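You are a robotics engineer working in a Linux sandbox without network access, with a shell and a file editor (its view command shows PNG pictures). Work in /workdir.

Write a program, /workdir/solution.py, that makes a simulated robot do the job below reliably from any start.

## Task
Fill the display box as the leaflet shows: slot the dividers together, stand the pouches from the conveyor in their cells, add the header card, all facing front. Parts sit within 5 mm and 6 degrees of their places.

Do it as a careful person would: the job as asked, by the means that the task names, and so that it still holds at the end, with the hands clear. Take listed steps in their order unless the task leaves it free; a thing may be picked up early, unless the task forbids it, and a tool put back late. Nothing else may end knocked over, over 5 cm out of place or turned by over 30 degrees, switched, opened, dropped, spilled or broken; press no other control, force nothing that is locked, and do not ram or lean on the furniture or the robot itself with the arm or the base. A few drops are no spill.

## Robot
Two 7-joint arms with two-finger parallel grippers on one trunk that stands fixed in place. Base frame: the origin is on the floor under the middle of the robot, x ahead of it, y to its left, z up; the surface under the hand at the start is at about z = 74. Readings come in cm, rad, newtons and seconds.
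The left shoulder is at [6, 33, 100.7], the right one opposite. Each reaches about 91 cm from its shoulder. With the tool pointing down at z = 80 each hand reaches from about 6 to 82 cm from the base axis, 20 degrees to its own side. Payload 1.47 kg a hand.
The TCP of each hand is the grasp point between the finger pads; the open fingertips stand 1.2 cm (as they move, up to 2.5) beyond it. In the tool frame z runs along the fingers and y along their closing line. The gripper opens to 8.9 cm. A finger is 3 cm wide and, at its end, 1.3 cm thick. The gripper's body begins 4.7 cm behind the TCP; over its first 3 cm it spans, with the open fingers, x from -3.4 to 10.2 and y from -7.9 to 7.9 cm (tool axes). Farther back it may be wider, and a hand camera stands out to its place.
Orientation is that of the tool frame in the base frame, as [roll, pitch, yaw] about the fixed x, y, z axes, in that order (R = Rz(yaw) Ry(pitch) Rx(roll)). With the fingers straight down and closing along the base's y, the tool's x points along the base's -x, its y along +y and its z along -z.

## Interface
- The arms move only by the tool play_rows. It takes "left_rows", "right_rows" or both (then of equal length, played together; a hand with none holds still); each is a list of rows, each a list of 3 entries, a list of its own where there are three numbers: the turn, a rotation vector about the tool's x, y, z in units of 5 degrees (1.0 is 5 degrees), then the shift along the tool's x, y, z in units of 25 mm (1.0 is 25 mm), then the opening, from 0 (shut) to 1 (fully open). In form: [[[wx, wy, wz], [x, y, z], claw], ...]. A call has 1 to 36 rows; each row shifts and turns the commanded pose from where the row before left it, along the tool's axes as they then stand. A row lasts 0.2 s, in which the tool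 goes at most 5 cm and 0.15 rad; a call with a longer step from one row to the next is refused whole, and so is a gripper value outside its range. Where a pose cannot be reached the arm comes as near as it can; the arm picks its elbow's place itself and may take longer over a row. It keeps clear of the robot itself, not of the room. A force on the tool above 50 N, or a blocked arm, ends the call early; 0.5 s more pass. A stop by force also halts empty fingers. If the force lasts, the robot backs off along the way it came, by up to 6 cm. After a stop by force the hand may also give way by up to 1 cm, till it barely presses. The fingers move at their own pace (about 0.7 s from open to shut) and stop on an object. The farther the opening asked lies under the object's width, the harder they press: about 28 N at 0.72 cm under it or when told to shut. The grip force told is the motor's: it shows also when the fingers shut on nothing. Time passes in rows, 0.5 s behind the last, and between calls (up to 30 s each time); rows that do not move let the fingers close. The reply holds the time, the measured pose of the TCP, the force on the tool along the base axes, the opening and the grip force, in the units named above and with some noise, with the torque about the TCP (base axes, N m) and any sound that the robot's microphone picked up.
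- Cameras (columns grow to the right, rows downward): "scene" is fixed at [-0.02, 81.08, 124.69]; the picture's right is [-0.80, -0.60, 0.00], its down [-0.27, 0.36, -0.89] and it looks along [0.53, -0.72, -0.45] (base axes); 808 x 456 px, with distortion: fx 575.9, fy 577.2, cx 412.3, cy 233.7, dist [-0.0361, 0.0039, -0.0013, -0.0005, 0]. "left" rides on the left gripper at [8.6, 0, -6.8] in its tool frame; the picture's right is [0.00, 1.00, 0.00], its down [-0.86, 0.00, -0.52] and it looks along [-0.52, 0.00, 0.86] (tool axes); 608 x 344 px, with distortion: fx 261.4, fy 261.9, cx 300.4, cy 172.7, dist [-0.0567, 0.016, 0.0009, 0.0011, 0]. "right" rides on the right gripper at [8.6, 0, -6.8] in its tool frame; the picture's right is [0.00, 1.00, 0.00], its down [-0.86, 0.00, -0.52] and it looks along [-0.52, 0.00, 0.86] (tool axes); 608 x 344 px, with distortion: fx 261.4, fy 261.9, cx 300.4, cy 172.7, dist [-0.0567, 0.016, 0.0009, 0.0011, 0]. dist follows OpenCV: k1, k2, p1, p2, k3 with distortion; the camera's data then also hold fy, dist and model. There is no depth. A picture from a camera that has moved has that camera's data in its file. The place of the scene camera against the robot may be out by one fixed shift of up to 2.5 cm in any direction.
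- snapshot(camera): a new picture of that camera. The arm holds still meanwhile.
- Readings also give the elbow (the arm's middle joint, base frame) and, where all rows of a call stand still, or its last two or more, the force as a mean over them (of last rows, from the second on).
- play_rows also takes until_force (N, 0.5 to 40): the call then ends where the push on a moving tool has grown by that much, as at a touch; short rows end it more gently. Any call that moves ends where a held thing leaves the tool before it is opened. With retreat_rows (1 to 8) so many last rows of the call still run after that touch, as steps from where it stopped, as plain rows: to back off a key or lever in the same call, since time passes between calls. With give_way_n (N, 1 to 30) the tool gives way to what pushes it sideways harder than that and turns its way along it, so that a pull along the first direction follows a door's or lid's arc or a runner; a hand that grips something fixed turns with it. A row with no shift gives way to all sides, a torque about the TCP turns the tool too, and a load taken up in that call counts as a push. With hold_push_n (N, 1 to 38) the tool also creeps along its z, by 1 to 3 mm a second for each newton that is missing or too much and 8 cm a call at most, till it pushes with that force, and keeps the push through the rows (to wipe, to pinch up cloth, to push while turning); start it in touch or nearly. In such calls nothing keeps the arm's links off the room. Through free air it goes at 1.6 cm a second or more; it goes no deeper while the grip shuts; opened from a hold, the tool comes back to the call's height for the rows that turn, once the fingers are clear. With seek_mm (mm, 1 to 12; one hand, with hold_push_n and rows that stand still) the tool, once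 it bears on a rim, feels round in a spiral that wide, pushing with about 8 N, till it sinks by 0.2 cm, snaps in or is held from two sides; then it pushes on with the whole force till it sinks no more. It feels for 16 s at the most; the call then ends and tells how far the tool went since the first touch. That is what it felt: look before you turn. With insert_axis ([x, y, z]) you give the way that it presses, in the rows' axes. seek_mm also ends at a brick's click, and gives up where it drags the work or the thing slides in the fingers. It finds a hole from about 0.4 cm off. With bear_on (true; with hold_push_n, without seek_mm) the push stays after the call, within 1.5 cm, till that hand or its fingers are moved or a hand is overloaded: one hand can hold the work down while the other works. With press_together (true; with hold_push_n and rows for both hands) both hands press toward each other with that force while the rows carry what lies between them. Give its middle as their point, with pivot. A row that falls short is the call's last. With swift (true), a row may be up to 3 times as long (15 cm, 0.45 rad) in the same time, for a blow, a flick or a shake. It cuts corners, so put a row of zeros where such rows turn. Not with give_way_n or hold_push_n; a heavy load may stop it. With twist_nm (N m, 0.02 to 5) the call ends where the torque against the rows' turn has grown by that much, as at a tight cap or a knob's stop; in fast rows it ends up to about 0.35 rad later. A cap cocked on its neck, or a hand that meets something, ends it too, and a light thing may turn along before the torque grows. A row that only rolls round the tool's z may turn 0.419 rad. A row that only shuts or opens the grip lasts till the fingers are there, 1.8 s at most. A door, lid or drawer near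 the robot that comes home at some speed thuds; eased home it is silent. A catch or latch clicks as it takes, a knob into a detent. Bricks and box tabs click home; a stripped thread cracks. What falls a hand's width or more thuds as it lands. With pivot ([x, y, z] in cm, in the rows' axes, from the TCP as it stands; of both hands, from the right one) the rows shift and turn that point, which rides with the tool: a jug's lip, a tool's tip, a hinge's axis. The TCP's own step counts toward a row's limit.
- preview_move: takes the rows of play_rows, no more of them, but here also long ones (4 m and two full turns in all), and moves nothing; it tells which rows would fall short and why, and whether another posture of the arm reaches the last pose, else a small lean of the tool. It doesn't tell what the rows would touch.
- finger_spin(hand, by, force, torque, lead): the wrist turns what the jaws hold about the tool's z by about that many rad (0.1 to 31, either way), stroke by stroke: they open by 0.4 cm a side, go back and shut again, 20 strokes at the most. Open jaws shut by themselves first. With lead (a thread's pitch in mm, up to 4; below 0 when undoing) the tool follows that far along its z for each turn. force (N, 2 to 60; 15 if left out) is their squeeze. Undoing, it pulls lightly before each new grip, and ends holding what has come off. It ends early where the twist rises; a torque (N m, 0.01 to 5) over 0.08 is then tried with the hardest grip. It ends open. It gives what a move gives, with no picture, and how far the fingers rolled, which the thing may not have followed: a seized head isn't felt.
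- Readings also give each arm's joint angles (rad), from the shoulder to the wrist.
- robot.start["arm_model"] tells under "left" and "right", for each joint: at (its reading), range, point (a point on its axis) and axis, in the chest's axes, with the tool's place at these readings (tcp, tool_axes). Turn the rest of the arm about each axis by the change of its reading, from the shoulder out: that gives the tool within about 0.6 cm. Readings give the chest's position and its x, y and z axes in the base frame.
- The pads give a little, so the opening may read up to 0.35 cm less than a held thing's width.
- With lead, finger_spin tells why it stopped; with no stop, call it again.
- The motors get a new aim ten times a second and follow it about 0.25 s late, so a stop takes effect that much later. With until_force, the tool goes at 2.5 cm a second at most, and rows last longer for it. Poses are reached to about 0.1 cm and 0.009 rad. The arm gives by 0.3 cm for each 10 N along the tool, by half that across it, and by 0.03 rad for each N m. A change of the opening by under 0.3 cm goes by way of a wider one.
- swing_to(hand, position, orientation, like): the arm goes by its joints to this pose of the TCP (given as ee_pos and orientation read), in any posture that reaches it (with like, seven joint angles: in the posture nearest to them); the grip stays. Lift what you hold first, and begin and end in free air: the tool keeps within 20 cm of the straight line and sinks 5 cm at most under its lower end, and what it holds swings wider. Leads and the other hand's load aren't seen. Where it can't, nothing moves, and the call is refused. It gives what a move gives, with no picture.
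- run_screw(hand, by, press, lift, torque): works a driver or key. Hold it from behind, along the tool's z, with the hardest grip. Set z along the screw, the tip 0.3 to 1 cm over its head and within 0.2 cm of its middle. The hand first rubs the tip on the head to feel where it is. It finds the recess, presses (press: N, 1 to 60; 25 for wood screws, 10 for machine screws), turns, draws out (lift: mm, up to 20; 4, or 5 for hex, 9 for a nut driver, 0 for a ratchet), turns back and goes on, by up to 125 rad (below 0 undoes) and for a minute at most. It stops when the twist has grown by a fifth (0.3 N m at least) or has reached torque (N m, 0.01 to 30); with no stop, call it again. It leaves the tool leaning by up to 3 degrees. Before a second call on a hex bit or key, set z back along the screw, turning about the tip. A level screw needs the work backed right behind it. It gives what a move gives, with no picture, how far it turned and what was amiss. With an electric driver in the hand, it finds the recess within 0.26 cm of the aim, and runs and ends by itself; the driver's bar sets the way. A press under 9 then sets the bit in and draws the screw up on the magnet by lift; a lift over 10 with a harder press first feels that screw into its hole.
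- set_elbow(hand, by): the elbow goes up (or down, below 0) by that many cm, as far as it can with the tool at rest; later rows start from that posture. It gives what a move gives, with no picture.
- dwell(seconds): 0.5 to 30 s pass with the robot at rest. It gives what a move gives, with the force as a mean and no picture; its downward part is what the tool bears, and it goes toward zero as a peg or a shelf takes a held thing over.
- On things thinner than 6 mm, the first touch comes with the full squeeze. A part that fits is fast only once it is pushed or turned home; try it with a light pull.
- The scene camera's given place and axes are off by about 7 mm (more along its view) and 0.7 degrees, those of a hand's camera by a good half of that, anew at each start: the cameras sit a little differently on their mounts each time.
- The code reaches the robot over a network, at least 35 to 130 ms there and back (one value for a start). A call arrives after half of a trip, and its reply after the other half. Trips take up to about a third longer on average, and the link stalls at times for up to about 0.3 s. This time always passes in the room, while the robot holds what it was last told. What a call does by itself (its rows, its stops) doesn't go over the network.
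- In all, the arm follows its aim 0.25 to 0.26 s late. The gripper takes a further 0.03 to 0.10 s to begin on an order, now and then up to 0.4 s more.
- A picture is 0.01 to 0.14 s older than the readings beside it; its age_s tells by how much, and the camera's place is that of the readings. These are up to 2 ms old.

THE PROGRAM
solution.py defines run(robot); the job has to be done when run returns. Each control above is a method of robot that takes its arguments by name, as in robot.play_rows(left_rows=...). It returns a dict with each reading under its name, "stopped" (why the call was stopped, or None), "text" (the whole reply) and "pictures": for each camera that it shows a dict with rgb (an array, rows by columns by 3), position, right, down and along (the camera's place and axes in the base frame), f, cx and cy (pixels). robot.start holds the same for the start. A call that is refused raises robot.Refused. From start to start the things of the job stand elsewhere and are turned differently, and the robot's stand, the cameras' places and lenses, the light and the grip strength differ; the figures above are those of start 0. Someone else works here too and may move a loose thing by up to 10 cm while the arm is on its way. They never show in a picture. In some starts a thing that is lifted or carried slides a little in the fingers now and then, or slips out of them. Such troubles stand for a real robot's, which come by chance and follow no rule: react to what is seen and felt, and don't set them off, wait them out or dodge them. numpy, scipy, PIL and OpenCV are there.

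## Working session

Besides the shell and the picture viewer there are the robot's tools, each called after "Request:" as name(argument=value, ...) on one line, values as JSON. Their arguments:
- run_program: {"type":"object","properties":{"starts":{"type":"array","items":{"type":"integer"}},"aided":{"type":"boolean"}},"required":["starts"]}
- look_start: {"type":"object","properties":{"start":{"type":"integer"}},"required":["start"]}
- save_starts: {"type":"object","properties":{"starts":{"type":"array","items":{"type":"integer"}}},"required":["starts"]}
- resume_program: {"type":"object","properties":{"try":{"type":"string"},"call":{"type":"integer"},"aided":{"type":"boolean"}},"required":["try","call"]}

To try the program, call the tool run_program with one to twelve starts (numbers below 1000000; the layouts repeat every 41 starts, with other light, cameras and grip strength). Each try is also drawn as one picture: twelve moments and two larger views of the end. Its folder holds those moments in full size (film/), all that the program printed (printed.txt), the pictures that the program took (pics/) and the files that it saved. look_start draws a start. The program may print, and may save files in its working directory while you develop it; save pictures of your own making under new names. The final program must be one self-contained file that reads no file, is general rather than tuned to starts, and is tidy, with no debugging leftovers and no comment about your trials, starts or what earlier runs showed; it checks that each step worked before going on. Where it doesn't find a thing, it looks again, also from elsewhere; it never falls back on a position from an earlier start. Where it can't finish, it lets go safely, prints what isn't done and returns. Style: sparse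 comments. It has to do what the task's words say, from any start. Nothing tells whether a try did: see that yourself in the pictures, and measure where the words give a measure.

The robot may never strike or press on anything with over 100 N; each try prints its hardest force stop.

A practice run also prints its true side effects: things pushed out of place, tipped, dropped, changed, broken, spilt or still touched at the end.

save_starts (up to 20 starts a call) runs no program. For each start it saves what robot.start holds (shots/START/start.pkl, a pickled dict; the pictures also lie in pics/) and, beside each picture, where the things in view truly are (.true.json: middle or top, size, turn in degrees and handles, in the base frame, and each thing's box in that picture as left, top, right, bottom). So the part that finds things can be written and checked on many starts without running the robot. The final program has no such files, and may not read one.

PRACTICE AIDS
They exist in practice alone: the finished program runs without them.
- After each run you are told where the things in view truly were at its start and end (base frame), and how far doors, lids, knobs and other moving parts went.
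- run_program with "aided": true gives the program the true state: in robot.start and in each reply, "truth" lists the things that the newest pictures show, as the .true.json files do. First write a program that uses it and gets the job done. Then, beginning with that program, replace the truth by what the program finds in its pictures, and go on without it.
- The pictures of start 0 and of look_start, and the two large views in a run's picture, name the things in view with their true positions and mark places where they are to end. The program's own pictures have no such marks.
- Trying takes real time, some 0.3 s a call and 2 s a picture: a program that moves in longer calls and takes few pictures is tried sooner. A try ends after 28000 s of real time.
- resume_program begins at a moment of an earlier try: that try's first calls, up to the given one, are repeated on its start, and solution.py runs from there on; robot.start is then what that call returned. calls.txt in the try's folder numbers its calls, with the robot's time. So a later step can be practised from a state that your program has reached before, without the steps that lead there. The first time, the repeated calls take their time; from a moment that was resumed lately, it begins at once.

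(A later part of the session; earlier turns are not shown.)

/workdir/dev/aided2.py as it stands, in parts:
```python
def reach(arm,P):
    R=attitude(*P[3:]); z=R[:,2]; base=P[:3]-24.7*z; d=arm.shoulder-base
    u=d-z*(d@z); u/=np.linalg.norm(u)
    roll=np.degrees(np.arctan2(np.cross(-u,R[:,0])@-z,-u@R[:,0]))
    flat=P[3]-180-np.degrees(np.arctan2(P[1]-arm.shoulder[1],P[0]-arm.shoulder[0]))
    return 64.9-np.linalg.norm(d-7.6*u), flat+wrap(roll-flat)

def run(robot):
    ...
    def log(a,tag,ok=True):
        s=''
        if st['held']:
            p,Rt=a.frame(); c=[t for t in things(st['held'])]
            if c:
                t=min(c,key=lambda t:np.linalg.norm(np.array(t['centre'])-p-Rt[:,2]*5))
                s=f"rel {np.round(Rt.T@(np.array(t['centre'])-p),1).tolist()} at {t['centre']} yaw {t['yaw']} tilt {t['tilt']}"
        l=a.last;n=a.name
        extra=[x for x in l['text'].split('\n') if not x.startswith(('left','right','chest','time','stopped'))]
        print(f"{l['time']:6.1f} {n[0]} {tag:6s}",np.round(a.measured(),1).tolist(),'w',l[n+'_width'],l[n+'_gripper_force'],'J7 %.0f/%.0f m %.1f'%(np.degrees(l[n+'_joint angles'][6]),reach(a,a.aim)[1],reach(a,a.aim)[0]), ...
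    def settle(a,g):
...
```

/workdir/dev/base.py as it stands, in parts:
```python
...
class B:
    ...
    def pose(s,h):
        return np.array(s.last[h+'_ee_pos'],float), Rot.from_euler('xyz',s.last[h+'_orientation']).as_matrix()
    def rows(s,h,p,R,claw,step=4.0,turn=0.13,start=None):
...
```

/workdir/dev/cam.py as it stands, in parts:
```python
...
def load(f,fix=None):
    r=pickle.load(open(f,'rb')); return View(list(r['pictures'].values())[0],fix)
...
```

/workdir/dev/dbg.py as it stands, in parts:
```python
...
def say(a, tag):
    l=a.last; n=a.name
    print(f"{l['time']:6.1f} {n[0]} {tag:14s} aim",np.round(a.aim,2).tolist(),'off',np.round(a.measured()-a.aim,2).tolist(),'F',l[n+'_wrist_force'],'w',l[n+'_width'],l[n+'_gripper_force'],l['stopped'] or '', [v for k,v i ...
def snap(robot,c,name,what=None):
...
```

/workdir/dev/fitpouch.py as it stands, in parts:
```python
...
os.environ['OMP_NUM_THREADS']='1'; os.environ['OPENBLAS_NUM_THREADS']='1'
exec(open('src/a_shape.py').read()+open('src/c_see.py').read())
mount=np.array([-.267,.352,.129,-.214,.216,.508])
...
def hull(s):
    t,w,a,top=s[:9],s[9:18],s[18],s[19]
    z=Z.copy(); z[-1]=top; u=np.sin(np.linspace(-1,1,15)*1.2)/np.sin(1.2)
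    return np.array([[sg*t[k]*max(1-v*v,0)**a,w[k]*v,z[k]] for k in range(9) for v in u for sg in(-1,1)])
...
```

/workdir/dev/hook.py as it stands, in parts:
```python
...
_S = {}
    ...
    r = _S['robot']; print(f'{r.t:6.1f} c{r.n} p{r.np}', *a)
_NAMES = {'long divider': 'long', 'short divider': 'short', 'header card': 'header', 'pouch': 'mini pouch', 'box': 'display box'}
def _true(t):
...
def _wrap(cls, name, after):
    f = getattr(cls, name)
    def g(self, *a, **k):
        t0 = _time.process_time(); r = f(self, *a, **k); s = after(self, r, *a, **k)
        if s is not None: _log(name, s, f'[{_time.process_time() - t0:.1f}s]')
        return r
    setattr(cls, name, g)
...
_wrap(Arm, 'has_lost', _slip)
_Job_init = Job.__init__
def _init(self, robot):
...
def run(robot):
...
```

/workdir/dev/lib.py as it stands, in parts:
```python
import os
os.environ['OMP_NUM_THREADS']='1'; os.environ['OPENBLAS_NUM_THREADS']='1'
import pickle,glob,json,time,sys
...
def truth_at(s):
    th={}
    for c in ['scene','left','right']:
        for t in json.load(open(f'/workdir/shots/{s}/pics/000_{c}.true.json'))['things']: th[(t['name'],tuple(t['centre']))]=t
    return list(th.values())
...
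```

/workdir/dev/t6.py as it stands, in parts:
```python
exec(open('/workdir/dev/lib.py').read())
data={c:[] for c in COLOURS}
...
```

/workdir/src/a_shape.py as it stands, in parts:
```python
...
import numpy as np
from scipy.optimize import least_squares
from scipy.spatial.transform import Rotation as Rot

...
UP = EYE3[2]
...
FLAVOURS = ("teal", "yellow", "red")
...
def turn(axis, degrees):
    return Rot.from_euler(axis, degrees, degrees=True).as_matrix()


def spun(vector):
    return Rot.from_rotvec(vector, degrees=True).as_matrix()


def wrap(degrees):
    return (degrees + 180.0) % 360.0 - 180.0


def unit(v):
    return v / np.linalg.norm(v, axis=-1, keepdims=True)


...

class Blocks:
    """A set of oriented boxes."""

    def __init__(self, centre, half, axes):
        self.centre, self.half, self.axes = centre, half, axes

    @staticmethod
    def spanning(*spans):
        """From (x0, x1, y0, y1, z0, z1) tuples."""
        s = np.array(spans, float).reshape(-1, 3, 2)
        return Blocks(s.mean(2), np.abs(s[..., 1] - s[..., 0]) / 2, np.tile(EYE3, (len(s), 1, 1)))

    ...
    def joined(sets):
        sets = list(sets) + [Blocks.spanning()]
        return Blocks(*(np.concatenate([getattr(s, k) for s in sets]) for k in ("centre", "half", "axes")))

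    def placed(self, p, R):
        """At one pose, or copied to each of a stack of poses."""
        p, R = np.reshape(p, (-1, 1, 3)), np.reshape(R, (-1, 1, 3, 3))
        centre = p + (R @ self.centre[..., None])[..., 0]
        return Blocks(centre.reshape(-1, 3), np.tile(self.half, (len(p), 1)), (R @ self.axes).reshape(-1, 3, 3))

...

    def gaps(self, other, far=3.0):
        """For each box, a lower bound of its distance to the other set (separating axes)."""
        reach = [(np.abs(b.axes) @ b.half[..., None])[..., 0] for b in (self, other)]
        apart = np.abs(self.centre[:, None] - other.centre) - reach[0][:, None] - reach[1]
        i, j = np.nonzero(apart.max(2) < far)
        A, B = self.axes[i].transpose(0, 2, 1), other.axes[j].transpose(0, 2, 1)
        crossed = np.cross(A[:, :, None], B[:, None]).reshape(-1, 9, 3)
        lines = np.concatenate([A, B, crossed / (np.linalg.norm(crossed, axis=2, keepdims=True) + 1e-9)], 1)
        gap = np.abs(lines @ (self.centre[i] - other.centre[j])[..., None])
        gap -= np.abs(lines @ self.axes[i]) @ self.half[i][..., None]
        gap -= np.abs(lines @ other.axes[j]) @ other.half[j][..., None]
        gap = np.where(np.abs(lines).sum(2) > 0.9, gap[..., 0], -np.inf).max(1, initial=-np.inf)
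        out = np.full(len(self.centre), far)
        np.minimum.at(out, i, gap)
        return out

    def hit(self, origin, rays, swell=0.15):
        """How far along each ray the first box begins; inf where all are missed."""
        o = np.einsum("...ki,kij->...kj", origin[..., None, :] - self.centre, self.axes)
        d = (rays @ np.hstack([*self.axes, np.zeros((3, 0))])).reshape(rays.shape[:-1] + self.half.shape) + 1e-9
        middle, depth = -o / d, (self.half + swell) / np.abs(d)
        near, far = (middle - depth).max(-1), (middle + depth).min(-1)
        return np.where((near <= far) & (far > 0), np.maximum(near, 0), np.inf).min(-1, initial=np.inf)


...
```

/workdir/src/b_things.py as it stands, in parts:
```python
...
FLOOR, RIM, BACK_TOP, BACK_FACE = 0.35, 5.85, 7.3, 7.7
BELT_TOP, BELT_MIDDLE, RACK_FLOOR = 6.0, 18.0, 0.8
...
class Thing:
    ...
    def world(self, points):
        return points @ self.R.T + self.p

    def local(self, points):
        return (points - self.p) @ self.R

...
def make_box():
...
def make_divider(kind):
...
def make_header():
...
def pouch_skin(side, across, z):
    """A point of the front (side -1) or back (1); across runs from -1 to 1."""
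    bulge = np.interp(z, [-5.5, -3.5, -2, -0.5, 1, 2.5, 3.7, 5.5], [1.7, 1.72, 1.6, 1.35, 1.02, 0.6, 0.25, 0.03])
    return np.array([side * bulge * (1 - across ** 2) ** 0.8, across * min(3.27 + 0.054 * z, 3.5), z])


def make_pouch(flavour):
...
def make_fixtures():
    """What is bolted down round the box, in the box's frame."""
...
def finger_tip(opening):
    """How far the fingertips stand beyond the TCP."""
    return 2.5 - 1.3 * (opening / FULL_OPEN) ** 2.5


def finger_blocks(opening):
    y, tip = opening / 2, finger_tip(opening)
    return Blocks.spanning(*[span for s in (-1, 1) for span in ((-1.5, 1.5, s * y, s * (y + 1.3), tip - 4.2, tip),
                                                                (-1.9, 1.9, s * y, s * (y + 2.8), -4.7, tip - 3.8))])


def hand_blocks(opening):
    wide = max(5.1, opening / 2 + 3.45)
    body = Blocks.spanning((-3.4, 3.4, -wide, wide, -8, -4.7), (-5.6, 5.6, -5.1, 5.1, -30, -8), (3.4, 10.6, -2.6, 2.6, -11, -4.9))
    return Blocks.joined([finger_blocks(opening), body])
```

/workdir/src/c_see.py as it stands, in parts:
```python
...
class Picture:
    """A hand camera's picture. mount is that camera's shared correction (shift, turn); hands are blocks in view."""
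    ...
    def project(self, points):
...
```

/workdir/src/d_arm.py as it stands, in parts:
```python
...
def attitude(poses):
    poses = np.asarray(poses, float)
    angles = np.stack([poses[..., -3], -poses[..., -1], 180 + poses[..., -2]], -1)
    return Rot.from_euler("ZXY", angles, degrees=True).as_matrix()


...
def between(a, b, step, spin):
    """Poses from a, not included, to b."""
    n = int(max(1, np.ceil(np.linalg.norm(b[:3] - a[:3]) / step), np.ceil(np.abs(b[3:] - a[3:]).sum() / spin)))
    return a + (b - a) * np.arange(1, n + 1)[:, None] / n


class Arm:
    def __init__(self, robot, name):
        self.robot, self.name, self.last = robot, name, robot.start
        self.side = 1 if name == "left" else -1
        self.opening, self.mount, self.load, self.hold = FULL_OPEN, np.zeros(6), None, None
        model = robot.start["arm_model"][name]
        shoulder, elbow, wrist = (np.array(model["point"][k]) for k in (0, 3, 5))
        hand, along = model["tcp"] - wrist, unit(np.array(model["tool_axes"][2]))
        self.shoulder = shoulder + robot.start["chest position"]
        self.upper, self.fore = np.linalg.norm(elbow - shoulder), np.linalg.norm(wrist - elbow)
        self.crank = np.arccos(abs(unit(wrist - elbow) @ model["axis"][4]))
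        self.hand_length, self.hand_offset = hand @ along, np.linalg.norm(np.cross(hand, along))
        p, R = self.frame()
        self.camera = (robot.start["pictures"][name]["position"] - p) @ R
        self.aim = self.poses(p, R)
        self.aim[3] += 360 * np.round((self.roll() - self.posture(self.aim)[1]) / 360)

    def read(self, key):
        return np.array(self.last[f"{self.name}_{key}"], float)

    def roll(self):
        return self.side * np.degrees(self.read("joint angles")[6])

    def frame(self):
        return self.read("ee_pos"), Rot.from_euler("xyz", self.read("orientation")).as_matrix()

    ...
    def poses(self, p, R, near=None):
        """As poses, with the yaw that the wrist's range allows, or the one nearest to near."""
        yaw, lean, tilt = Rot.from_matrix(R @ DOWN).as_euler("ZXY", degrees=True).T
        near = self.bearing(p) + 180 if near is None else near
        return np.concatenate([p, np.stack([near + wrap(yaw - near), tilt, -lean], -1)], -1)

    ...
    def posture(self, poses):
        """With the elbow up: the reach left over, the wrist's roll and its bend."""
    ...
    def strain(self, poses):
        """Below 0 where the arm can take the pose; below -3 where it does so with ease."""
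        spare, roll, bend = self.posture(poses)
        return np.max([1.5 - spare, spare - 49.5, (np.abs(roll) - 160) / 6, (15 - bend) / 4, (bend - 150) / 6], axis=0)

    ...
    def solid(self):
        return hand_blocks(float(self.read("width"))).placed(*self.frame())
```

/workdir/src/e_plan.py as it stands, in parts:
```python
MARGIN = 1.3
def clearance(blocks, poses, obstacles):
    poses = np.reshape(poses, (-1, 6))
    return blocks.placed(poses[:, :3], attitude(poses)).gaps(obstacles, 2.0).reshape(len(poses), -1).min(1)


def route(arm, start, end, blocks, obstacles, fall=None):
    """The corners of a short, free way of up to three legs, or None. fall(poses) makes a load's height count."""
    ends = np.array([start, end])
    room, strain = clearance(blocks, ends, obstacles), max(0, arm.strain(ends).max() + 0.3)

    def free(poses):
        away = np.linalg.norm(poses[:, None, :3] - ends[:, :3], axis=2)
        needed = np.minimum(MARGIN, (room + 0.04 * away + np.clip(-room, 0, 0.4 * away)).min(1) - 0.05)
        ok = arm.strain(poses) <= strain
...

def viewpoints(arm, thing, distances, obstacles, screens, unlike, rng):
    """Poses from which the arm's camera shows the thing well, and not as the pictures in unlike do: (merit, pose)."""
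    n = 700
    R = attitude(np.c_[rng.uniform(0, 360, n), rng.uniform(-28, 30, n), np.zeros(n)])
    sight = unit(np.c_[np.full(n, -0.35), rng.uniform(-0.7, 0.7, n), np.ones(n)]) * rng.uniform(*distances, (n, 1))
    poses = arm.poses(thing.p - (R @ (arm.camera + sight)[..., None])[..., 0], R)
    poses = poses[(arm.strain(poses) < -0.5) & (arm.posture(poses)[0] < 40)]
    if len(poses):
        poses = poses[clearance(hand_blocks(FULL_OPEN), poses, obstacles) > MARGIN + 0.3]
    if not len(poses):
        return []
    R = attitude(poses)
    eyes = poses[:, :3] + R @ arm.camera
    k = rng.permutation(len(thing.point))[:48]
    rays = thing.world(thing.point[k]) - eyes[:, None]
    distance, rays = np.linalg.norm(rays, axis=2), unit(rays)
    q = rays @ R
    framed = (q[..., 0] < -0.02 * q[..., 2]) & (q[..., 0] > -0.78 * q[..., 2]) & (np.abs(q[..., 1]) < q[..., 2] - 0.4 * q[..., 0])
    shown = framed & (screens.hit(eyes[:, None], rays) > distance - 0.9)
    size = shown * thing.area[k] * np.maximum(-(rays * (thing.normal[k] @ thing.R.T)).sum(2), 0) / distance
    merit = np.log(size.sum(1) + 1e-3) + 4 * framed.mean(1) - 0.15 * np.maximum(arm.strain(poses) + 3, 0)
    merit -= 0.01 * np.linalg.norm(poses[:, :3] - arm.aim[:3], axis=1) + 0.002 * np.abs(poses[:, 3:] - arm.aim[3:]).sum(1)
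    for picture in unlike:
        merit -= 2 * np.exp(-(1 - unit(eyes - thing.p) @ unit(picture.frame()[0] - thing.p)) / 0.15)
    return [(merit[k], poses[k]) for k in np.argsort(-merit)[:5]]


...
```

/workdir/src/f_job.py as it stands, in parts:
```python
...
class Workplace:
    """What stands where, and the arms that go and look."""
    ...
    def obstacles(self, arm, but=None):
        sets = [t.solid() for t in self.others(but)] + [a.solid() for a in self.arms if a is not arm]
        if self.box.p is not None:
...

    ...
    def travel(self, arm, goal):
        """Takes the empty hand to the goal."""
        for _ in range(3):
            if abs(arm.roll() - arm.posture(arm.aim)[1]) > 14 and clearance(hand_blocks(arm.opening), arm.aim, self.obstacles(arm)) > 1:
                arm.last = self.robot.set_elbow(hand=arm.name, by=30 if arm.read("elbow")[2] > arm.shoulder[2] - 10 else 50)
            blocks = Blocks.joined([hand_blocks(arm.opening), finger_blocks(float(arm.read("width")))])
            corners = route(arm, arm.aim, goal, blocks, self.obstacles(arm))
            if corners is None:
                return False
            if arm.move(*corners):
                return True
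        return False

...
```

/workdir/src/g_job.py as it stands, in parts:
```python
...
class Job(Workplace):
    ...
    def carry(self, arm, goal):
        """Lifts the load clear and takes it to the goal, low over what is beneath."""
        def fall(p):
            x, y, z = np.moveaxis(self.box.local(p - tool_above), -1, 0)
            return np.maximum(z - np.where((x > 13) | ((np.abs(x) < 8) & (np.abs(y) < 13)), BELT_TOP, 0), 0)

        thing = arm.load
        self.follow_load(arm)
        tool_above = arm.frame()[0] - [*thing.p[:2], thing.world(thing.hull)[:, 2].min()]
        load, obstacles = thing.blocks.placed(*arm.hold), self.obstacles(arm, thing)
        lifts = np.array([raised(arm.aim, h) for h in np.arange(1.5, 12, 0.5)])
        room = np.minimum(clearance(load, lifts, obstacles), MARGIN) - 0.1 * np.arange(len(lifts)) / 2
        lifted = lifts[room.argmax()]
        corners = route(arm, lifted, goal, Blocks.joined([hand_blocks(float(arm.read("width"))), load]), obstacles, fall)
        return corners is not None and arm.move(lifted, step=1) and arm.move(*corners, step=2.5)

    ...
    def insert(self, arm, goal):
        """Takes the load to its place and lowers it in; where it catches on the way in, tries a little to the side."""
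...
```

```bash
cd /workdir && python3 - <<'P'
def sub(f,a,b,n=1):
    s=open(f).read(); assert a in s,(f,a); open(f,'w').write(s.replace(a,b) if n==0 else s.replace(a,b,n))
sub('src/d_arm.py','''    return Rot.from_euler("ZXY", angles, degrees=True).as_matrix()''','''    return Rot.from_euler("ZXY", angles.reshape(-1, 3), degrees=True).as_matrix().reshape(angles.shape + (3,))''')
P
cat > dev/mock.py <<'P'
# mock.py start [drop spec: name@n:x,y,z,yaw,tilt ...]   crude stand-in for the simulator
import os,sys,pickle,json,glob,copy
os.environ['OMP_NUM_THREADS']='1'; os.environ['OPENBLAS_NUM_THREADS']='1'
exec(open('/workdir/dev/lib.py').read())
os.makedirs('/tmp/mk%d'%os.getpid(),exist_ok=True); os.chdir('/tmp/mk%d'%os.getpid())
exec(open('/workdir/dev/hook.py').read())
RGB={'card':(150,115,85),'teal':(20,130,145),'yellow':(215,160,25),'red':(190,40,35),'grey':(150,150,152),'white':(225,225,225),'dark':(45,45,45)}
def box_quads(B,col,step=2.5):
    out=[]
    for c,h,A in zip(B.centre,B.half,B.axes):
        for k in range(3):
            i,j=(k+1)%3,(k+2)%3; ni,nj=(int(min(np.ceil(2*h[a]/step),12)) for a in (i,j))
            for s in (-1,1):
                for a in range(ni):
                    for b in range(nj):
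                        q=np.zeros((4,3)); q[:,k]=s*h[k]; q[:,i]=(np.array([a,a+1,a+1,a])/ni*2-1)*h[i]; q[:,j]=(np.array([b,b,b+1,b+1])/nj*2-1)*h[j]
                        out.append((c+q@A.T,col(q.mean(0),k,s) if callable(col) else col,s*A[:,k]))
    return out
def mesh(t):
    if t.kind=='pouch':
        Q=[]; A=np.sin(np.linspace(-1,1,11)*np.pi/2); Z=[-5.5,-4,-3,-2,-.5,1,2.2,3.4,4.25,5.5]
        for s in (-1,1):
            for a,b in zip(A,A[1:]):
                for z,w in zip(Z,Z[1:]):
                    q=np.array([pouch_skin(s,a,z),pouch_skin(s,b,z),pouch_skin(s,b,w),pouch_skin(s,a,w)]); m=q.mean(0)
                    blank=m[2]>4.25 or (np.hypot(m[1]/1.7,(m[2]+.5)/1.45)<1 if s<0 else abs(m[1])<2.45 and -4<m[2]<3.4)
                    Q.append((q,'white' if blank else t.colours[0],s*unit(np.cross(q[1]-q[0],q[3]-q[0]))))
        Q+=[(np.array([pouch_skin(-1,a,-5.5),pouch_skin(-1,b,-5.5),pouch_skin(1,b,-5.5),pouch_skin(1,a,-5.5)]),t.colours[0],-UP) for a,b in zip(A,A[1:])]
    elif t.kind=='header card':
        Q=[q for q in box_quads(t.blocks,'card') if q[2][0]>-.5]
        for y,c in zip((8.2,0,-8.2),FLAVOURS):
            for z0,z1,col in((-9,-3.7,'white'),(-3.7,5.15,c),(5.15,9,'white')): Q+=[q for q in box_quads(Blocks.spanning((-.15,.15,y-4.1,y+4.1,z0,z1)),col) if q[2][0]<-.5]
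    elif t.kind=='bench': Q=box_quads(Blocks(t.blocks.centre[2:],t.blocks.half[2:],t.blocks.axes[2:]),'grey',2)
    else: Q=box_quads(t.blocks,'card',1.6)
    return np.array([q[0] for q in Q]),np.array([RGB[q[1]] for q in Q],float),np.array([q[2] for q in Q])
class Mock:
    class Refused(Exception): pass
    def __init__(s,n,drops):
        s.start=pickle.load(open(f'/workdir/shots/{n%41}/start.pkl','rb')); T=truth_at(n%41); s.t=0; s.drops=drops; s.grips={}
        b=[t for t in T if t['name']=='display box'][0]['centre']; O=np.array([b[0]-.4,b[1],74.]); s.O=O
        s.box=make_box(); s.box.p=O; s.bench=make_fixtures()[0]; s.bench.p=O; s.W=[]
        for k,p in [('long divider',(-5.5,30.5,3.55)),('long divider',(0,30.5,3.55)),('short divider',(-3,-27,3.55)),('short divider',(3,-27,3.55))]:
            t=make_divider(k); t.p=O+p; s.W.append(t)
        t=make_header(); t.p=O+(5.9,30.5,9.8); t.R=turn('y',2.5); s.W.append(t)
        P=[t for t in T if t['name']=='mini pouch']; assert len(P)==9,len(P)
        for u,f in zip(P,np.random.default_rng(n).permutation(FLAVOURS*3)):
            t=make_pouch(str(f)); t.p=np.array(u['centre']); t.R=turn('z',u['yaw']+90); s.W.append(t)
        for t in s.W+[s.box,s.bench]: t.mesh=mesh(t)
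        s.arms={h:Arm(s,h) for h in ('left','right')}; s.st={h:dict(p=a.frame()[0],R=a.frame()[1],w=8.9,held=None,roll=a.roll()) for h,a in s.arms.items()}
        s.cam={h:(a.camera,a.frame()[1].T@np.array([s.start['pictures'][h][k] for k in('right','down','along')]).T) for h,a in s.arms.items()}
        s.start=dict(s.start,pictures={h:s.snapshot(h)['pictures'][h] for h in s.arms})
    def truth(s): return [dict(name=_NAMES[t.kind],centre=(t.p+([.4,0,3.7] if t is s.box else 0)).round(2).tolist(),yaw=round(np.degrees(np.arctan2(t.R[1,1],t.R[0,1]))-180),tilt=round(np.degrees(np.arccos(min(t.R[2,2],1))))) for t in s.W+[s.box]]
    def snapshot(s,camera):
        st=s.st[camera]; A=st['R']@s.cam[camera][1]; shot=dict(s.start['pictures'][camera],position=st['p']+st['R']@s.cam[camera][0],right=A[:,0],down=A[:,1],along=A[:,2])
        pic=Picture(shot,np.zeros(6),None); im=np.full((344*2,608*2,3),170,np.uint8); eye=pic.frame()[0]
        M=[(t.world(t.mesh[0]),t.mesh[1],t.mesh[2]@t.R.T) for t in s.W+[s.box,s.bench]]
        F=box_quads(finger_blocks(st['w']).placed(st['p'],st['R']),'dark'); M.append((np.array([q[0] for q in F]),np.full((len(F),3),45.),np.array([q[2] for q in F])))
        Q,C,N=(np.concatenate(c) for c in zip(*M)); m=Q.mean(1); d=np.linalg.norm(m-eye,axis=1); ok=(((eye-m)*N).sum(1)>0)&(((Q-eye)@A[:,2]).min(1)>.45*d)
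        U=np.round(((pic.project(Q)+.5)*2-.5)*16).astype(np.int32); C=C*(.8+.2*N[:,2:]+.08*N[:,:1])
        for k in np.argsort(-d):
            if ok[k]: cv2.fillConvexPoly(im,U[k],C[k].tolist(),cv2.LINE_8,4)
        shot['rgb']=cv2.resize(im,(608,344),interpolation=cv2.INTER_AREA); return dict(pictures={camera:shot},text='',truth=s.truth())
    def reply(s,stopped=None):
        r=dict(stopped=stopped,text='',time=s.t,truth=s.truth())
        for h,st in s.st.items():
            a=s.arms[h]; r.update({h+'_ee_pos':st['p'].copy(),h+'_orientation':Rot.from_matrix(st['R']).as_euler('xyz'),h+'_width':st['w'],h+'_wrist_force':[0,0,0],h+'_elbow':[0,0,130],h+'_gripper_force':0,
                h+'_joint angles':[0]*6+[np.radians(st['roll'])*a.side]})
        return r
    def level(s,p):
        x,y,_=p-s.O; return 74+(BELT_TOP if 12.3<x<23.7 else FLOOR if abs(x)<8 and abs(y)<12 else .8 if abs(x)<7 and 21<abs(y)<37 else 0)
    def play_rows(s,until_force=None,**k):
        (h,rows),=k.items(); h=h[:-5]; st=s.st[h]; a=s.arms[h]; assert 1<=len(rows)<=36; s.t+=.5
        for w,v,c in rows:
            assert np.linalg.norm(w)*5<=8.6 and np.linalg.norm(v)*2.5<=5 and 0<=c<=1,(w,v,c)
            st['p']=st['p']+st['R']@np.array(v)*2.5; st['R']=st['R']@spun(np.array(w)*5); s.t+=.2; t=st['held']
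            P=a.poses(st['p'],st['R']); ro=a.posture(P)[1]; st['roll']+=wrap(ro-st['roll'])
            if abs(st['roll'])>168 or a.posture(P)[0]<0: print('!! UNREACHABLE',P,st['roll'],a.posture(P))
            if t and c*8.9>st['w']: st['held']=t=None
            if not t:
                st['w']=c*8.9
                for u in s.W if c==0 else []:
                    pad=Blocks.spanning((-1.5,1.5,-.5,.5,-1,finger_tip(0)-.3)).placed(st['p'],st['R']); y=abs(u.R.T@st['R'][:,1])
                    if pad.gaps(u.solid())[0]<0 and y.max()>.97 and not (until_force or np.any(v) and np.abs(v).max()>.01):
                        st.update(held=u,rel=((u.p-st['p'])@st['R'],st['R'].T@u.R),w=.3 if y[0]>.9 else 6.6 if u.kind=='pouch' else 5.4,t0=s.t); s.grips[u.kind]=s.grips.get(u.kind,0)+1; break
            else:
                t.p,t.R=st['p']+st['R']@st['rel'][0],st['R']@st['rel'][1]; D=s.drops.get((t.kind.split()[0],s.grips[t.kind]))
                if D and s.t-st['t0']>3.5:
                    t.R=turn('z',D[3])@turn('y',D[4])@turn('x',D[5] if len(D)>5 else 0); t.p=s.O+[D[0],D[1],D[2]-(t.hull@t.R[2]).min()]; st.update(held=None,w=0); return s.reply('the held thing left the tool')
                sink=s.level(t.p)-t.world(t.hull)[:,2].min()
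                if until_force and sink>0: st['p'][2]+=sink; t.p[2]+=sink; return s.reply('force')
            others=[u for u in s.W+[s.box,s.bench] if u is not st['held']]
            if c==0 and not st['held'] and until_force and finger_blocks(0).placed(st['p'],st['R']).gaps(Blocks.joined(u.solid() for u in others)).min()<0: return s.reply('force')
            for u in others:
                g=Blocks.joined([hand_blocks(st['w']).placed(st['p'],st['R'])]+([t.solid()] if t and not until_force else [])).gaps(u.solid()).min()
                if g<-.25 and not (u is s.bench and t): print('!! HIT',u.name,round(g,2),P.round(1),t and t.name)
        return s.reply()
    def set_elbow(s,**k): return s.reply()
    def dwell(s,seconds): s.t+=seconds; return s.reply()
drops={(a.split('@')[0],int(a.split('@')[1].split(':')[0])):list(map(float,a.split(':')[1].split(','))) for a in sys.argv[2:] if '@' in a}
R_=Mock(int(sys.argv[1]),drops)
if 'survey' not in sys.argv:
    def _survey(j):
        j.box.p=R_.O.copy(); j.unsurveyed=Blocks.spanning(); left=list(R_.W)
        for f in j.fixtures: f.p=j.box.p
        for t in j.cards+j.pouches:
            u=[u for u in left if u.name==t.name][0]; left.remove(u); t.p,t.R=u.p.copy(),u.R.copy()
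    Workplace.survey=_survey
print(os.getcwd()); run(R_)
P
(timeout 550 python3 dev/mock.py 0 > /tmp/o0.txt 2>&1 &  timeout 550 python3 dev/mock.py 4 pouch@1:3,-45,0,40,99 pouch@4:-2,48,0,10,0 > /tmp/o4.txt 2>&1; wait); cut -c1-200 /tmp/o0.txt | grep -v '^ *$' | grep -v ' lower \| carry True' | tail -50
```

```text
/tmp/mk3096
  11.6 c3 p1 locate long divider at [-5.5 30.5  3.6] y-90 t0 ERR [ 0.   -0.01  0.  ] dy0 T0 doubt [0.02 0.05 0.68 0.13] [1.7s]
  18.7 c7 p2 take True left [90.  0.  0.] long divider at [-5.5 30.5  3.6] y-90 t0 ERR [ 0.   -0.01  0.  ] dy0 T0 w0.3  [0.9s]
  43.5 c25 p4 locate long divider at [ 0.  30.5  3.5] y-90 t0 ERR [0.01 0.01 0.  ] dy0 T0 doubt [0.04 0.05 1.04 0.1 ] [1.5s]
  49.4 c29 p5 take True left [270.   0.  -0.] long divider at [-0.  30.5  3.5] y-90 t0 ERR [0. 0. 0.] dy0 T0 w0.3  [0.8s]
  72.2 c47 p7 locate short divider at [ -3.  -27.    3.5] y-90 t0 ERR [0.01 0.   0.  ] dy0 T0 doubt [0.04 0.03 1.01 0.26] [1.1s]
  78.9 c51 p8 take True left [90.  0.  0.] short divider at [ -3.  -27.    3.5] y-90 t0 ERR [0. 0. 0.] dy0 T0 w0.3  [0.6s]
 105.5 c69 p10 locate short divider at [  3.  -27.    3.5] y-90 t0 ERR [-0.  0.  0.] dy-0 T0 doubt [0.04 0.02 0.96 0.3 ] [1.0s]
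 111.4 c73 p11 take True left [90.  0. -0.] short divider at [  3.  -27.    3.5] y-90 t0 ERR [-0.  0.  0.] dy-0 T0 w0.3  [0.8s]
 133.4 c91 p13 locate teal pouch at [17.8  7.7 11.5] y-88 t0 ERR [-0.1   0.03 -0.  ] dy-1 T0 doubt [0.04 0.03 0.02 1.1 ] [1.1s]
 139.5 c95 p14 take True left [91.  0.  0.] teal pouch at [17.9  7.7 11.5] y-89 t0 ERR [ 0.    0.03 -0.  ] dy-2 T0 w0.3  [0.7s]
 153.8 c107 p17 locate teal pouch at [4.6 7.9 5.8] y-89 t0 ERR [-0.08 -0.01 -0.01] dy-1 T0 doubt [0.03 0.02 0.02 0.98] [1.0s]
 156.1 c109 p18 locate red pouch at [17.6 29.6 11.5] y-90 t0 ERR [-0.13 -0.02 -0.  ] dy0 T0 doubt [0.03 0.02 0.02 0.9 ] [0.8s]
 166.2 c113 p19 take True left [271.   0.  -0.] red pouch at [17.7 29.6 11.5] y-89 t0 ERR [-0.01 -0.01 -0.  ] dy1 T0 w0.3  [0.6s]
 166.2 c113 p19 carry False red pouch at [17.7 29.6 11.5] y-89 t0 ERR [-0.01 -0.01 -0.  ] dy1 T0 w0.3 [4.5s]
 175.5 c122 p21 locate red pouch at [17.6 29.6 11.5] y-90 t0 ERR [-0.11  0.   -0.  ] dy-0 T0 doubt [0.03 0.02 0.02 1.06] [0.8s]
 181.2 c126 p22 take True left [269.   0.  -0.] red pouch at [17.6 29.6 11.5] y-91 t0 ERR [-0.06  0.03 -0.  ] dy-1 T0 w0.3  [0.5s]
 181.2 c126 p22 carry False red pouch at [17.6 29.6 11.5] y-91 t0 ERR [-0.06  0.03 -0.  ] dy-1 T0 w0.3 [4.3s]
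 190.5 c135 p24 locate red pouch at [17.4 29.6 11.5] y-89 t0 ERR [-0.21  0.06 -0.01] dy1 T0 doubt [0.04 0.01 0.02 0.86] [0.8s]
 196.0 c139 p25 take True left [269.   0.  -0.] red pouch at [17.6 29.6 11.5] y-91 t0 ERR [-0.08  0.03 -0.01] dy-1 T0 w0.3  [0.6s]
 196.0 c139 p25 carry False red pouch at [17.6 29.6 11.5] y-91 t0 ERR [-0.08  0.03 -0.01] dy-1 T0 w0.3 [4.4s]
 204.7 c148 p27 locate red pouch at [17.8 29.6 11.5] y-90 t0 ERR [ 0.13  0.01 -0.02] dy-0 T1 doubt [0.03 0.02 0.02 0.95] [0.7s]
 212.0 c152 p28 take True left [89. -0.  0.] red pouch at [17.7 29.6 11.5] y-91 t0 ERR [ 0.06 -0.01 -0.02] dy-1 T1 w0.3  [0.6s]
 212.0 c152 p28 carry False red pouch at [17.7 29.6 11.5] y-91 t0 ERR [ 0.06 -0.01 -0.02] dy-1 T1 w0.3 [4.6s]
 221.5 c161 p30 locate red pouch at [17.8 29.6 11.5] y-90 t0 ERR [ 0.11  0.03 -0.  ] dy0 T0 doubt [0.04 0.03 0.02 1.08] [0.7s]
 228.0 c165 p31 take True left [272.   0.   0.] red pouch at [17.7 29.6 11.5] y-88 t0 ERR [ 0.06  0.04 -0.  ] dy2 T0 w0.3  [0.5s]
 228.0 c165 p31 carry False red pouch at [17.7 29.6 11.5] y-88 t0 ERR [ 0.06  0.04 -0.  ] dy2 T0 w0.3 [4.3s]
 237.5 c174 p33 locate red pouch at [17.7 29.6 11.5] y-89 t0 ERR [ 0.09  0.03 -0.01] dy1 T0 doubt [0.03 0.02 0.02 1.  ] [0.8s]
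 243.6 c178 p34 take True left [271.   0.   0.] red pouch at [17.7 29.6 11.5] y-89 t0 ERR [ 0.07  0.04 -0.01] dy1 T0 w0.3  [0.4s]
 243.6 c178 p34 carry False red pouch at [17.7 29.6 11.5] y-89 t0 ERR [ 0.07  0.04 -0.01] dy1 T0 w0.3 [4.3s]
 252.3 c187 p36 locate red pouch at [17.8 29.6 11.5] y-90 t0 ERR [ 0.11 -0.03 -0.01] dy-0 T0 doubt [0.03 0.02 0.02 0.91] [0.7s]
 257.8 c191 p37 take True left [271.   0.   0.] red pouch at [17.8 29.6 11.5] y-89 t0 ERR [ 0.09 -0.   -0.01] dy1 T0 w0.3  [0.4s]
 257.8 c191 p37 carry False red pouch at [17.8 29.6 11.5] y-89 t0 ERR [ 0.09 -0.   -0.01] dy1 T0 w0.3 [4.3s]
 266.1 c200 p39 locate red pouch at [17.8 29.6 11.5] y-90 t0 ERR [ 0.09  0.05 -0.01] dy-0 T0 doubt [0.03 0.02 0.02 0.62] [0.8s]
 270.8 c204 p40 take True left [270.   0.   0.] red pouch at [17.8 29.6 11.5] y-90 t0 ERR [ 0.08  0.05 -0.01] dy-0 T0 w0.3  [0.5s]
 270.8 c204 p40 carry False red pouch at [17.8 29.6 11.5] y-90 t0 ERR [ 0.08  0.05 -0.01] dy-0 T0 w0.3 [4.7s]
 279.7 c213 p42 locate red pouch at [17.8 29.6 11.5] y-90 t0 ERR [ 0.1   0.04 -0.02] dy-0 T1 doubt [0.03 0.02 0.02 0.8 ] [0.9s]
 287.0 c217 p43 take True left [90. -0. -0.] red pouch at [17.8 29.6 11.5] y-90 t0 ERR [ 0.08  0.03 -0.02] dy-0 T1 w0.3  [0.6s]
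 287.0 c217 p43 carry False red pouch at [17.8 29.6 11.5] y-90 t0 ERR [ 0.08  0.03 -0.02] dy-0 T1 w0.3 [4.6s]
 295.9 c226 p45 locate red pouch at [17.8 29.6 11.5] y-90 t0 ERR [ 0.11 -0.01 -0.02] dy-0 T1 doubt [0.03 0.02 0.02 1.03] [0.7s]
 301.2 c230 p46 take True left [90. -0. -0.] red pouch at [17.8 29.6 11.5] y-90 t0 ERR [ 0.08 -0.01 -0.02] dy-0 T1 w0.3  [0.4s]
 301.2 c230 p46 carry False red pouch at [17.8 29.6 11.5] y-90 t0 ERR [ 0.08 -0.01 -0.02] dy-0 T1 w0.3 [4.6s]
Stopped: a red pouch won't go into its place
 307.4 c237 p47 END cpu 96
```

```bash
cd /workdir && python3 - <<'P'
def sub(f,a,b,n=1):
    s=open(f).read(); assert a in s,(f,a); open(f,'w').write(s.replace(a,b) if n==0 else s.replace(a,b,n))
s=open('src/a_shape.py').read()
a=s.index('    def gaps(self'); b=s.index('    def hit(self')
s=s[:a]+'''    def reach(self):
        return (np.abs(self.axes) @ self.half[..., None])[..., 0]

    def separators(self, other, i, j):
        """For these pairs of boxes, the lines that may part them and their joint half length along each."""
        A, B = self.axes[i].transpose(0, 2, 1), other.axes[j].transpose(0, 2, 1)
        crossed = np.cross(A[:, :, None], B[:, None]).reshape(-1, 9, 3)
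        lines = np.concatenate([A, B, crossed / (np.linalg.norm(crossed, axis=2, keepdims=True) + 1e-9)], 1)
        spans = np.abs(lines @ self.axes[i]) @ self.half[i][..., None] + np.abs(lines @ other.axes[j]) @ other.half[j][..., None]
        return lines, np.where(np.abs(lines).sum(2) > 0.9, spans[..., 0], np.inf)

    def gaps(self, other, far=2.0):
        """For each box, a lower bound of its distance to the other set."""
        i, j = np.nonzero((np.abs(self.centre[:, None] - other.centre) - self.reach()[:, None] - other.reach()).max(2) < far)
        lines, spans = self.separators(other, i, j)
        gap = np.abs(lines @ (self.centre[i] - other.centre[j])[..., None])[..., 0] - spans
        out = np.full(len(self.centre), far)
        np.minimum.at(out, i, gap.max(1, initial=-np.inf))
        return out

    def gap_field(self, other, ticks, far=2.0):
        """The least gap with this set shifted to each point of a grid."""
        i, j = np.indices((len(self.centre), len(other.centre))).reshape(2, -1)
        middles, reaches = other.centre[j] - self.centre[i], self.reach()[i] + other.reach()[j] + far
        bounds = np.array([np.searchsorted(ticks[k], [middles[:, k] - reaches[:, k], middles[:, k] + reaches[:, k]]) for k in range(3)])
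        near = (bounds[:, 0] < bounds[:, 1]).all(0)
        points = lattice(ticks)
        out = np.full(points.shape[:3], far)
        for lines, spans, middle, ends in zip(*self.separators(other, i[near], j[near]), middles[near], bounds.transpose(2, 0, 1)[near]):
            window = tuple(slice(*end) for end in ends)
            gap = (np.abs(lines @ (points[window] - middle).reshape(-1, 3).T) - spans[:, None]).max(0)
            out[window] = np.minimum(out[window], gap.reshape(out[window].shape))
        return out

'''+s[b:]
s=s.replace('''class Blocks:''','''def lattice(ticks):
    return np.stack(np.meshgrid(*ticks, indexing="ij"), -1)


class Blocks:''').replace('from scipy.optimize import least_squares\n','from scipy.sparse import coo_matrix\nfrom scipy.sparse.csgraph import dijkstra\n')
open('src/a_shape.py','w').write(s)
s=open('src/e_plan.py').read()
a=s.index('def route('); b=s.index('def viewpoints(')
s=s[:a]+'''class Router:
    """Free ways for the hand's blocks from start to end. toll(points) makes some places dearer."""

    def __init__(self, arm, start, end, blocks, obstacles, toll=None):
        self.arm, self.ends, self.blocks, self.obstacles = arm, np.array([start, end]), blocks, obstacles
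        self.room = clearance(blocks, self.ends, obstacles)
        self.strain = max(0, arm.strain(self.ends).max() + 0.3)
        self.toll = toll or (lambda points: np.ones(points.shape[:-1]))

    def allows(self, poses, gaps):
        """Near an end that is itself tight, the way may be as tight."""
        away = np.linalg.norm(poses[..., None, :3] - self.ends[:, :3], axis=-1)
        ok = gaps >= np.minimum(MARGIN, (self.room + 0.04 * away + np.clip(-self.room, 0, 0.4 * away)).min(-1) - 0.05)
        if ok.any():
            ok[ok] = self.arm.strain(poses[ok]) <= self.strain
        return ok

    def is_free(self, a, b):
        poses = between(a, b, 1.2, 5)
        return self.allows(poses, clearance(self.blocks, poses, self.obstacles)).all()

    def free_points(self, ticks, angles):
        points = lattice(ticks)
        gaps = self.blocks.placed(np.zeros(3), attitude(angles)).gap_field(self.obstacles, ticks)
        return self.allows(np.concatenate([points, np.broadcast_to(angles, points.shape)], -1), gaps)

    def cheapest(self, spare):
        """Through a grid: at the first attitude, then turning on the spot, then at the last one."""
        low, high = self.ends[:, :3].min(0) - [spare + 4, spare, 0], self.ends[:, :3].max(0) + [spare / 2, spare, spare + 4]
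        ticks = [np.union1d(np.arange(low[k] + 0.01, high[k], 1.7), self.ends[:, k]) for k in range(3)]
        points = lattice(ticks)
        free = np.array([self.free_points(ticks, end[3:]) for end in self.ends])
        nodes = np.full(free.shape, -1)
        nodes[free] = np.arange(free.sum())
        poses = np.concatenate([np.c_[points[f], np.tile(end[3:], (f.sum(), 1))] for f, end in zip(free, self.ends)])
        turning = free[:, ::2, ::2, ::2].all(0)
        for pose in between(np.r_[0, 0, 0, self.ends[0, 3:]], np.r_[0, 0, 0, self.ends[1, 3:]], 1, 15)[:-1]:
            turning &= self.free_points([t[::2] for t in ticks], pose[3:])
        links = [nodes[:, ::2, ::2, ::2][:, turning]]
        for step in list(itertools.product((-1, 0, 1), repeat=3))[:13]:
            pair = np.array([nodes[(..., *(slice(max(s * d, 0), min(s * d, 0) or None) for d in step))] for s in (1, -1)])
            links.append(pair[:, (pair >= 0).all(0)])
        a, b = np.concatenate(links, 1)
        costs = np.linalg.norm(poses[a, :3] - poses[b, :3], axis=1) * self.toll(poses[:, :3])[a] + 1e-3
        first, node = (nodes[(e, *(np.searchsorted(ticks[k], self.ends[e, k]) for k in range(3)))] for e in (0, 1))
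        before = dijkstra(coo_matrix((costs, (a, b)), (len(poses),) * 2), False, first, return_predecessors=True)[1]
        path = []
        while node >= 0:
            path.insert(0, node)
            node = before[node]
        return poses[path] if path[:1] == [first] else None

    def price(self, poses):
        return np.linalg.norm(np.diff(poses[:, :3], axis=0), axis=1) @ self.toll(poses[1:, :3])

    def corners(self):
        """The way as a few straight legs, or None."""
        if self.is_free(*self.ends):
            return [self.ends[1]]
        path = next((path for path in map(self.cheapest, (9, 22)) if path is not None), None)
        if path is None:
            return None
        corners, i = [], 0
        while i < len(path) - 1:
            i = next((j for j in range(len(path) - 1, i + 1, -1)
                      if self.price(np.vstack([path[i], between(path[i], path[j], 1.7, 360)])) < 1.1 * self.price(path[i:j + 1]) + 1
                      and self.is_free(path[i], path[j])), i + 1)
            corners.append(path[i])
        return corners


'''+s[b:]
s=s.replace('.gaps(obstacles, 2.0)','.gaps(obstacles)')
open('src/e_plan.py','w').write(s)
sub('src/f_job.py','route(arm, arm.aim, goal, blocks, self.obstacles(arm))','Router(arm, arm.aim, goal, blocks, self.obstacles(arm)).corners()')
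sub('src/g_job.py','route(arm, lifted, goal, Blocks.joined([hand_blocks(float(arm.read("width"))), load]), obstacles, fall)','Router(arm, lifted, goal, Blocks.joined([hand_blocks(float(arm.read("width"))), load]), obstacles, toll).corners()')
sub('src/g_job.py','def fall(p):','def toll(p):')
sub('src/g_job.py','return np.maximum(z - np.where((x > 13) | ((np.abs(x) < 8) & (np.abs(y) < 13)), BELT_TOP, 0), 0)','return 1 + 0.25 * np.maximum(z - BELT_TOP * ((x > 13) | ((np.abs(x) < 8) & (np.abs(y) < 13))), 0)')
sub('dev/hook.py',"_Job_init =","_wrap(Router, 'corners', lambda r, c: f'{[_S[\"job\"].box.local(p[:3]).round().tolist() for p in [r.ends[0]] + c]}'.replace('.0', '') if c and r.arm.load and _S.get('routes') else None if c else f'NONE {r.ends} {r.room} {r.strain}')\n_Job_init =")
sub('dev/mock.py',"print(os.getcwd());","_S['routes']='routes' in sys.argv; print(os.getcwd());")
P
(timeout 550 python3 dev/mock.py 0 routes > /tmp/o0.txt 2>&1 &  timeout 550 python3 dev/mock.py 4 pouch@1:3,-45,0,40,99 pouch@4:-2,48,0,10,0 > /tmp/o4.txt 2>&1; wait); cut -c1-200 /tmp/o0.txt | grep -v '^ *$' | grep -v ' lower \| carry True\|locate\|take True' | tail -30; cut -c1-250 /tmp/o4.txt | grep -v '^ *$' | grep -v ' lower \| carry True\|locate\|take True' | tail -30
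```

```text
/tmp/mk3123
  18.3 c7 p2 corners [[-6, 30, 10], [-5, 27, 12], [-3, 25, 13], [-1, 5, 14], [2, -0, 13]] [0.2s]
  49.0 c29 p5 corners [[-0, 31, 10], [-2, 27, 12], [-2, 25, 13], [-2, 0, 13]] [0.2s]
  78.7 c51 p8 corners [[-3, -27, 10], [-6, -19, 10], [-2, -14, 13], [0, 4, 13]] [0.2s]
 111.6 c73 p11 corners [[3, -27, 10], [-1, -16, 12], [-1, -14, 13], [-0, -4, 13]] [0.1s]
 140.1 c95 p14 corners [[18, 8, 19], [9, 8, 21], [5, 8, 21], [5, 8, 19], [5, 8, 19]] [0.1s]
 167.2 c113 p19 corners [[18, 30, 19], [14, 26, 19], [12, 21, 19], [14, 5, 19], [10, 2, 21], [5, -5, 21], [5, -7, 19], [5, -8, 19]] [0.3s]
 196.3 c131 p24 corners [[18, 39, 19], [9, 13, 24], [2, 8, 26], [0, 5, 22], [0, 1, 19], [2, 0, 19], [5, 0, 19]] [0.3s]
 221.6 c149 p29 corners [[17, -1, 19], [7, 5, 26], [1, 7, 24], [0, 8, 19]] [0.2s]
 248.9 c167 p34 corners [[18, 17, 19], [6, 4, 26], [1, -2, 24], [0, -8, 19]] [0.1s]
 283.1 c186 p39 corners [[18, -22, 19], [-3, -16, 19], [-4, -14, 19], [-4, -1, 19], [-3, 0, 19], [-0, 0, 19]] [0.2s]
 312.2 c204 p44 corners [[18, -12, 19], [8, -19, 19], [-2, -17, 19], [-4, -15, 19], [-6, -10, 19], [-5, -8, 19]] [0.2s]
 333.1 c216 p47 confirm NO red pouch at [-4.7 -7.8  5.8] y-92 t0 ERR [-0.02  0.02  0.  ] dy-1 T0 [4199.84    0.93] [0.1s]
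 336.7 c220 p49 search 4065 [-15.7   0.8  12.5] t151 | 517 [-4.7 -7.9  5.5] t3 | 7 [ 1.4 -9.4  2.4] t71 TRUE [] [3.2s]
 343.9 c224 p51 confirm NO red pouch at [-16.6   1.4  13.8] y168 t30 ERR [-11.92   9.28   7.92] dy-101 T0 [9238.86    0.  ] [0.1s]
 343.9 c224 p51 pin_down False red pouch at [-16.6   1.4  13.8] y168 t30 ERR [-11.92   9.28   7.92] dy-101 T0 [1.7s]
 355.7 c232 p55 search 255 [-4.6 -8.1  6.1] t1 | 48 [-0.4 -8.1  5.2] t4 | 37 [ -0.9 -26.8   0.3] t81 TRUE [] [8.8s]
 383.0 c251 p63 search 87407 [-15.   -0.3  12.5] t158 | 612 [-4.7 -7.8  5.7] t3 | 21 [-0.7 -8.4  2.9] t16 TRUE [] [10.8s]
 389.2 c255 p65 confirm NO red pouch at [-11.3  -4.9  14.2] y-102 t139 ERR [-6.65  2.93  8.33] dy-11 T0 [1679.89    0.11] [0.1s]
 389.2 c255 p65 pin_down False red pouch at [-11.3  -4.9  14.2] y-102 t139 ERR [-6.65  2.93  8.33] dy-11 T0 [1.2s]
 393.8 c259 p67 pin_down True red pouch at [-4.6 -7.9  5.5] y-91 t0 ERR [ 0.05  0.01 -0.35] dy0 T0 [1.5s]
 402.3 c267 p70 corners [[-5, -8, 19], [-5, -8, 19]] [0.0s]
 430.7 c286 p75 corners [[18, -34, 19], [10, -14, 21], [8, -12, 22], [8, -11, 26], [-2, -1, 26], [-4, 1, 24], [-5, 8, 19]] [0.2s]
 457.8 c304 p80 corners [[17, -50, 19], [13, -17, 19], [6, -10, 26], [-7, 0, 24], [-7, 0, 19], [-6, 0, 19], [-5, -0, 19]] [0.2s]
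 492.8 c323 p85 corners [[6, 30, 23], [9, 27, 23], [10, 25, 23], [10, 5, 26], [9, 3, 27], [7, 0, 27]] [0.1s]
 516.0 c338 p88 END cpu 101
/tmp/mk3122
   5.9 c2 p0 elbow {'hand': 'left', 'by': 30} [0, 0, 130]
 147.5 c98 p14 play left FAIL the held thing left the tool want [ 51.71   2.1   93.05 270.    -0.     0.  ] off [ 0.   13.11  0.15 -0.    0.    0.  ] spare 20.0 roll 111/111 bend 0/58 [0.1s]
 147.5 c98 p14 carry False red pouch at [ 4.7  5.2 13. ] y-90 t0 ERR [-13.29  -2.29   1.5 ] dy3 T0 w0.0 [0.4s]
 147.5 c98 p14 has_lost SLIP red pouch after 3.6 s, moved [-13.39 -13.25   1.5 ] [0.0s]
 155.6 c105 p16 search 1496 [  2.5 -42.1   2.9] t97 | 1433 [  2.8 -45.6   0.9] t101 | 1365 [  1.1 -39.8   5. ] t75 TRUE [([50.0, -35.0, 75.27], -50, 99)] [1.4s]
 159.2 c109 p18 pin_down True red pouch at [  3.  -45.    1.3] y-50 t98 ERR [-0.02 -0.01  0.03] dy0 T99 [1.5s]
 172.4 c116 p21 search 107928 [  1.8 -44.8  12.4] t166 | 96795 [  2.1 -47.4  13.2] t161 | 38909 [  0.8 -45.    8.8] t164 TRUE [([50.0, -35.0, 75.27], -50, 99)] [2.0s]
 180.0 c120 p23 confirm NO red pouch at [  2.7 -44.2  15.3] y-92 t155 ERR [-0.26  0.81 14.01] dy-42 T99 [11305.8      0.09] [0.2s]
 180.0 c120 p23 pin_down False red pouch at [  2.7 -44.2  15.3] y-92 t155 ERR [-0.26  0.81 14.01] dy-42 T99 [1.9s]
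 183.0 c124 p25 confirm NO red pouch at [ -0.5 -47.1   6.6] y-59 t6 ERR [-3.45 -2.14  5.31] dy-9 T99 [7361.49    0.68] [0.1s]
 183.0 c124 p25 pin_down False red pouch at [ -0.5 -47.1   6.6] y-59 t6 ERR [-3.45 -2.14  5.31] dy-9 T99 [1.7s]
 192.0 c132 p29 search 82902 [  2.7 -45.    1.3] t94 | 82869 [  2.7 -45.1   1.4] t95 | 82398 [  3.  -44.8   1.3] t99 TRUE [([50.0, -35.0, 75.27], -50, 99)] [7.0s]
 195.8 c136 p31 pin_down True red pouch at [  3.  -45.    1.3] y-50 t99 ERR [0. 0. 0.] dy0 T99 [1.7s]
 195.8 c136 p31 standing_plan None [2.5s]
Stopped: a red pouch can't be reached
 195.8 c136 p31 END cpu 51
```

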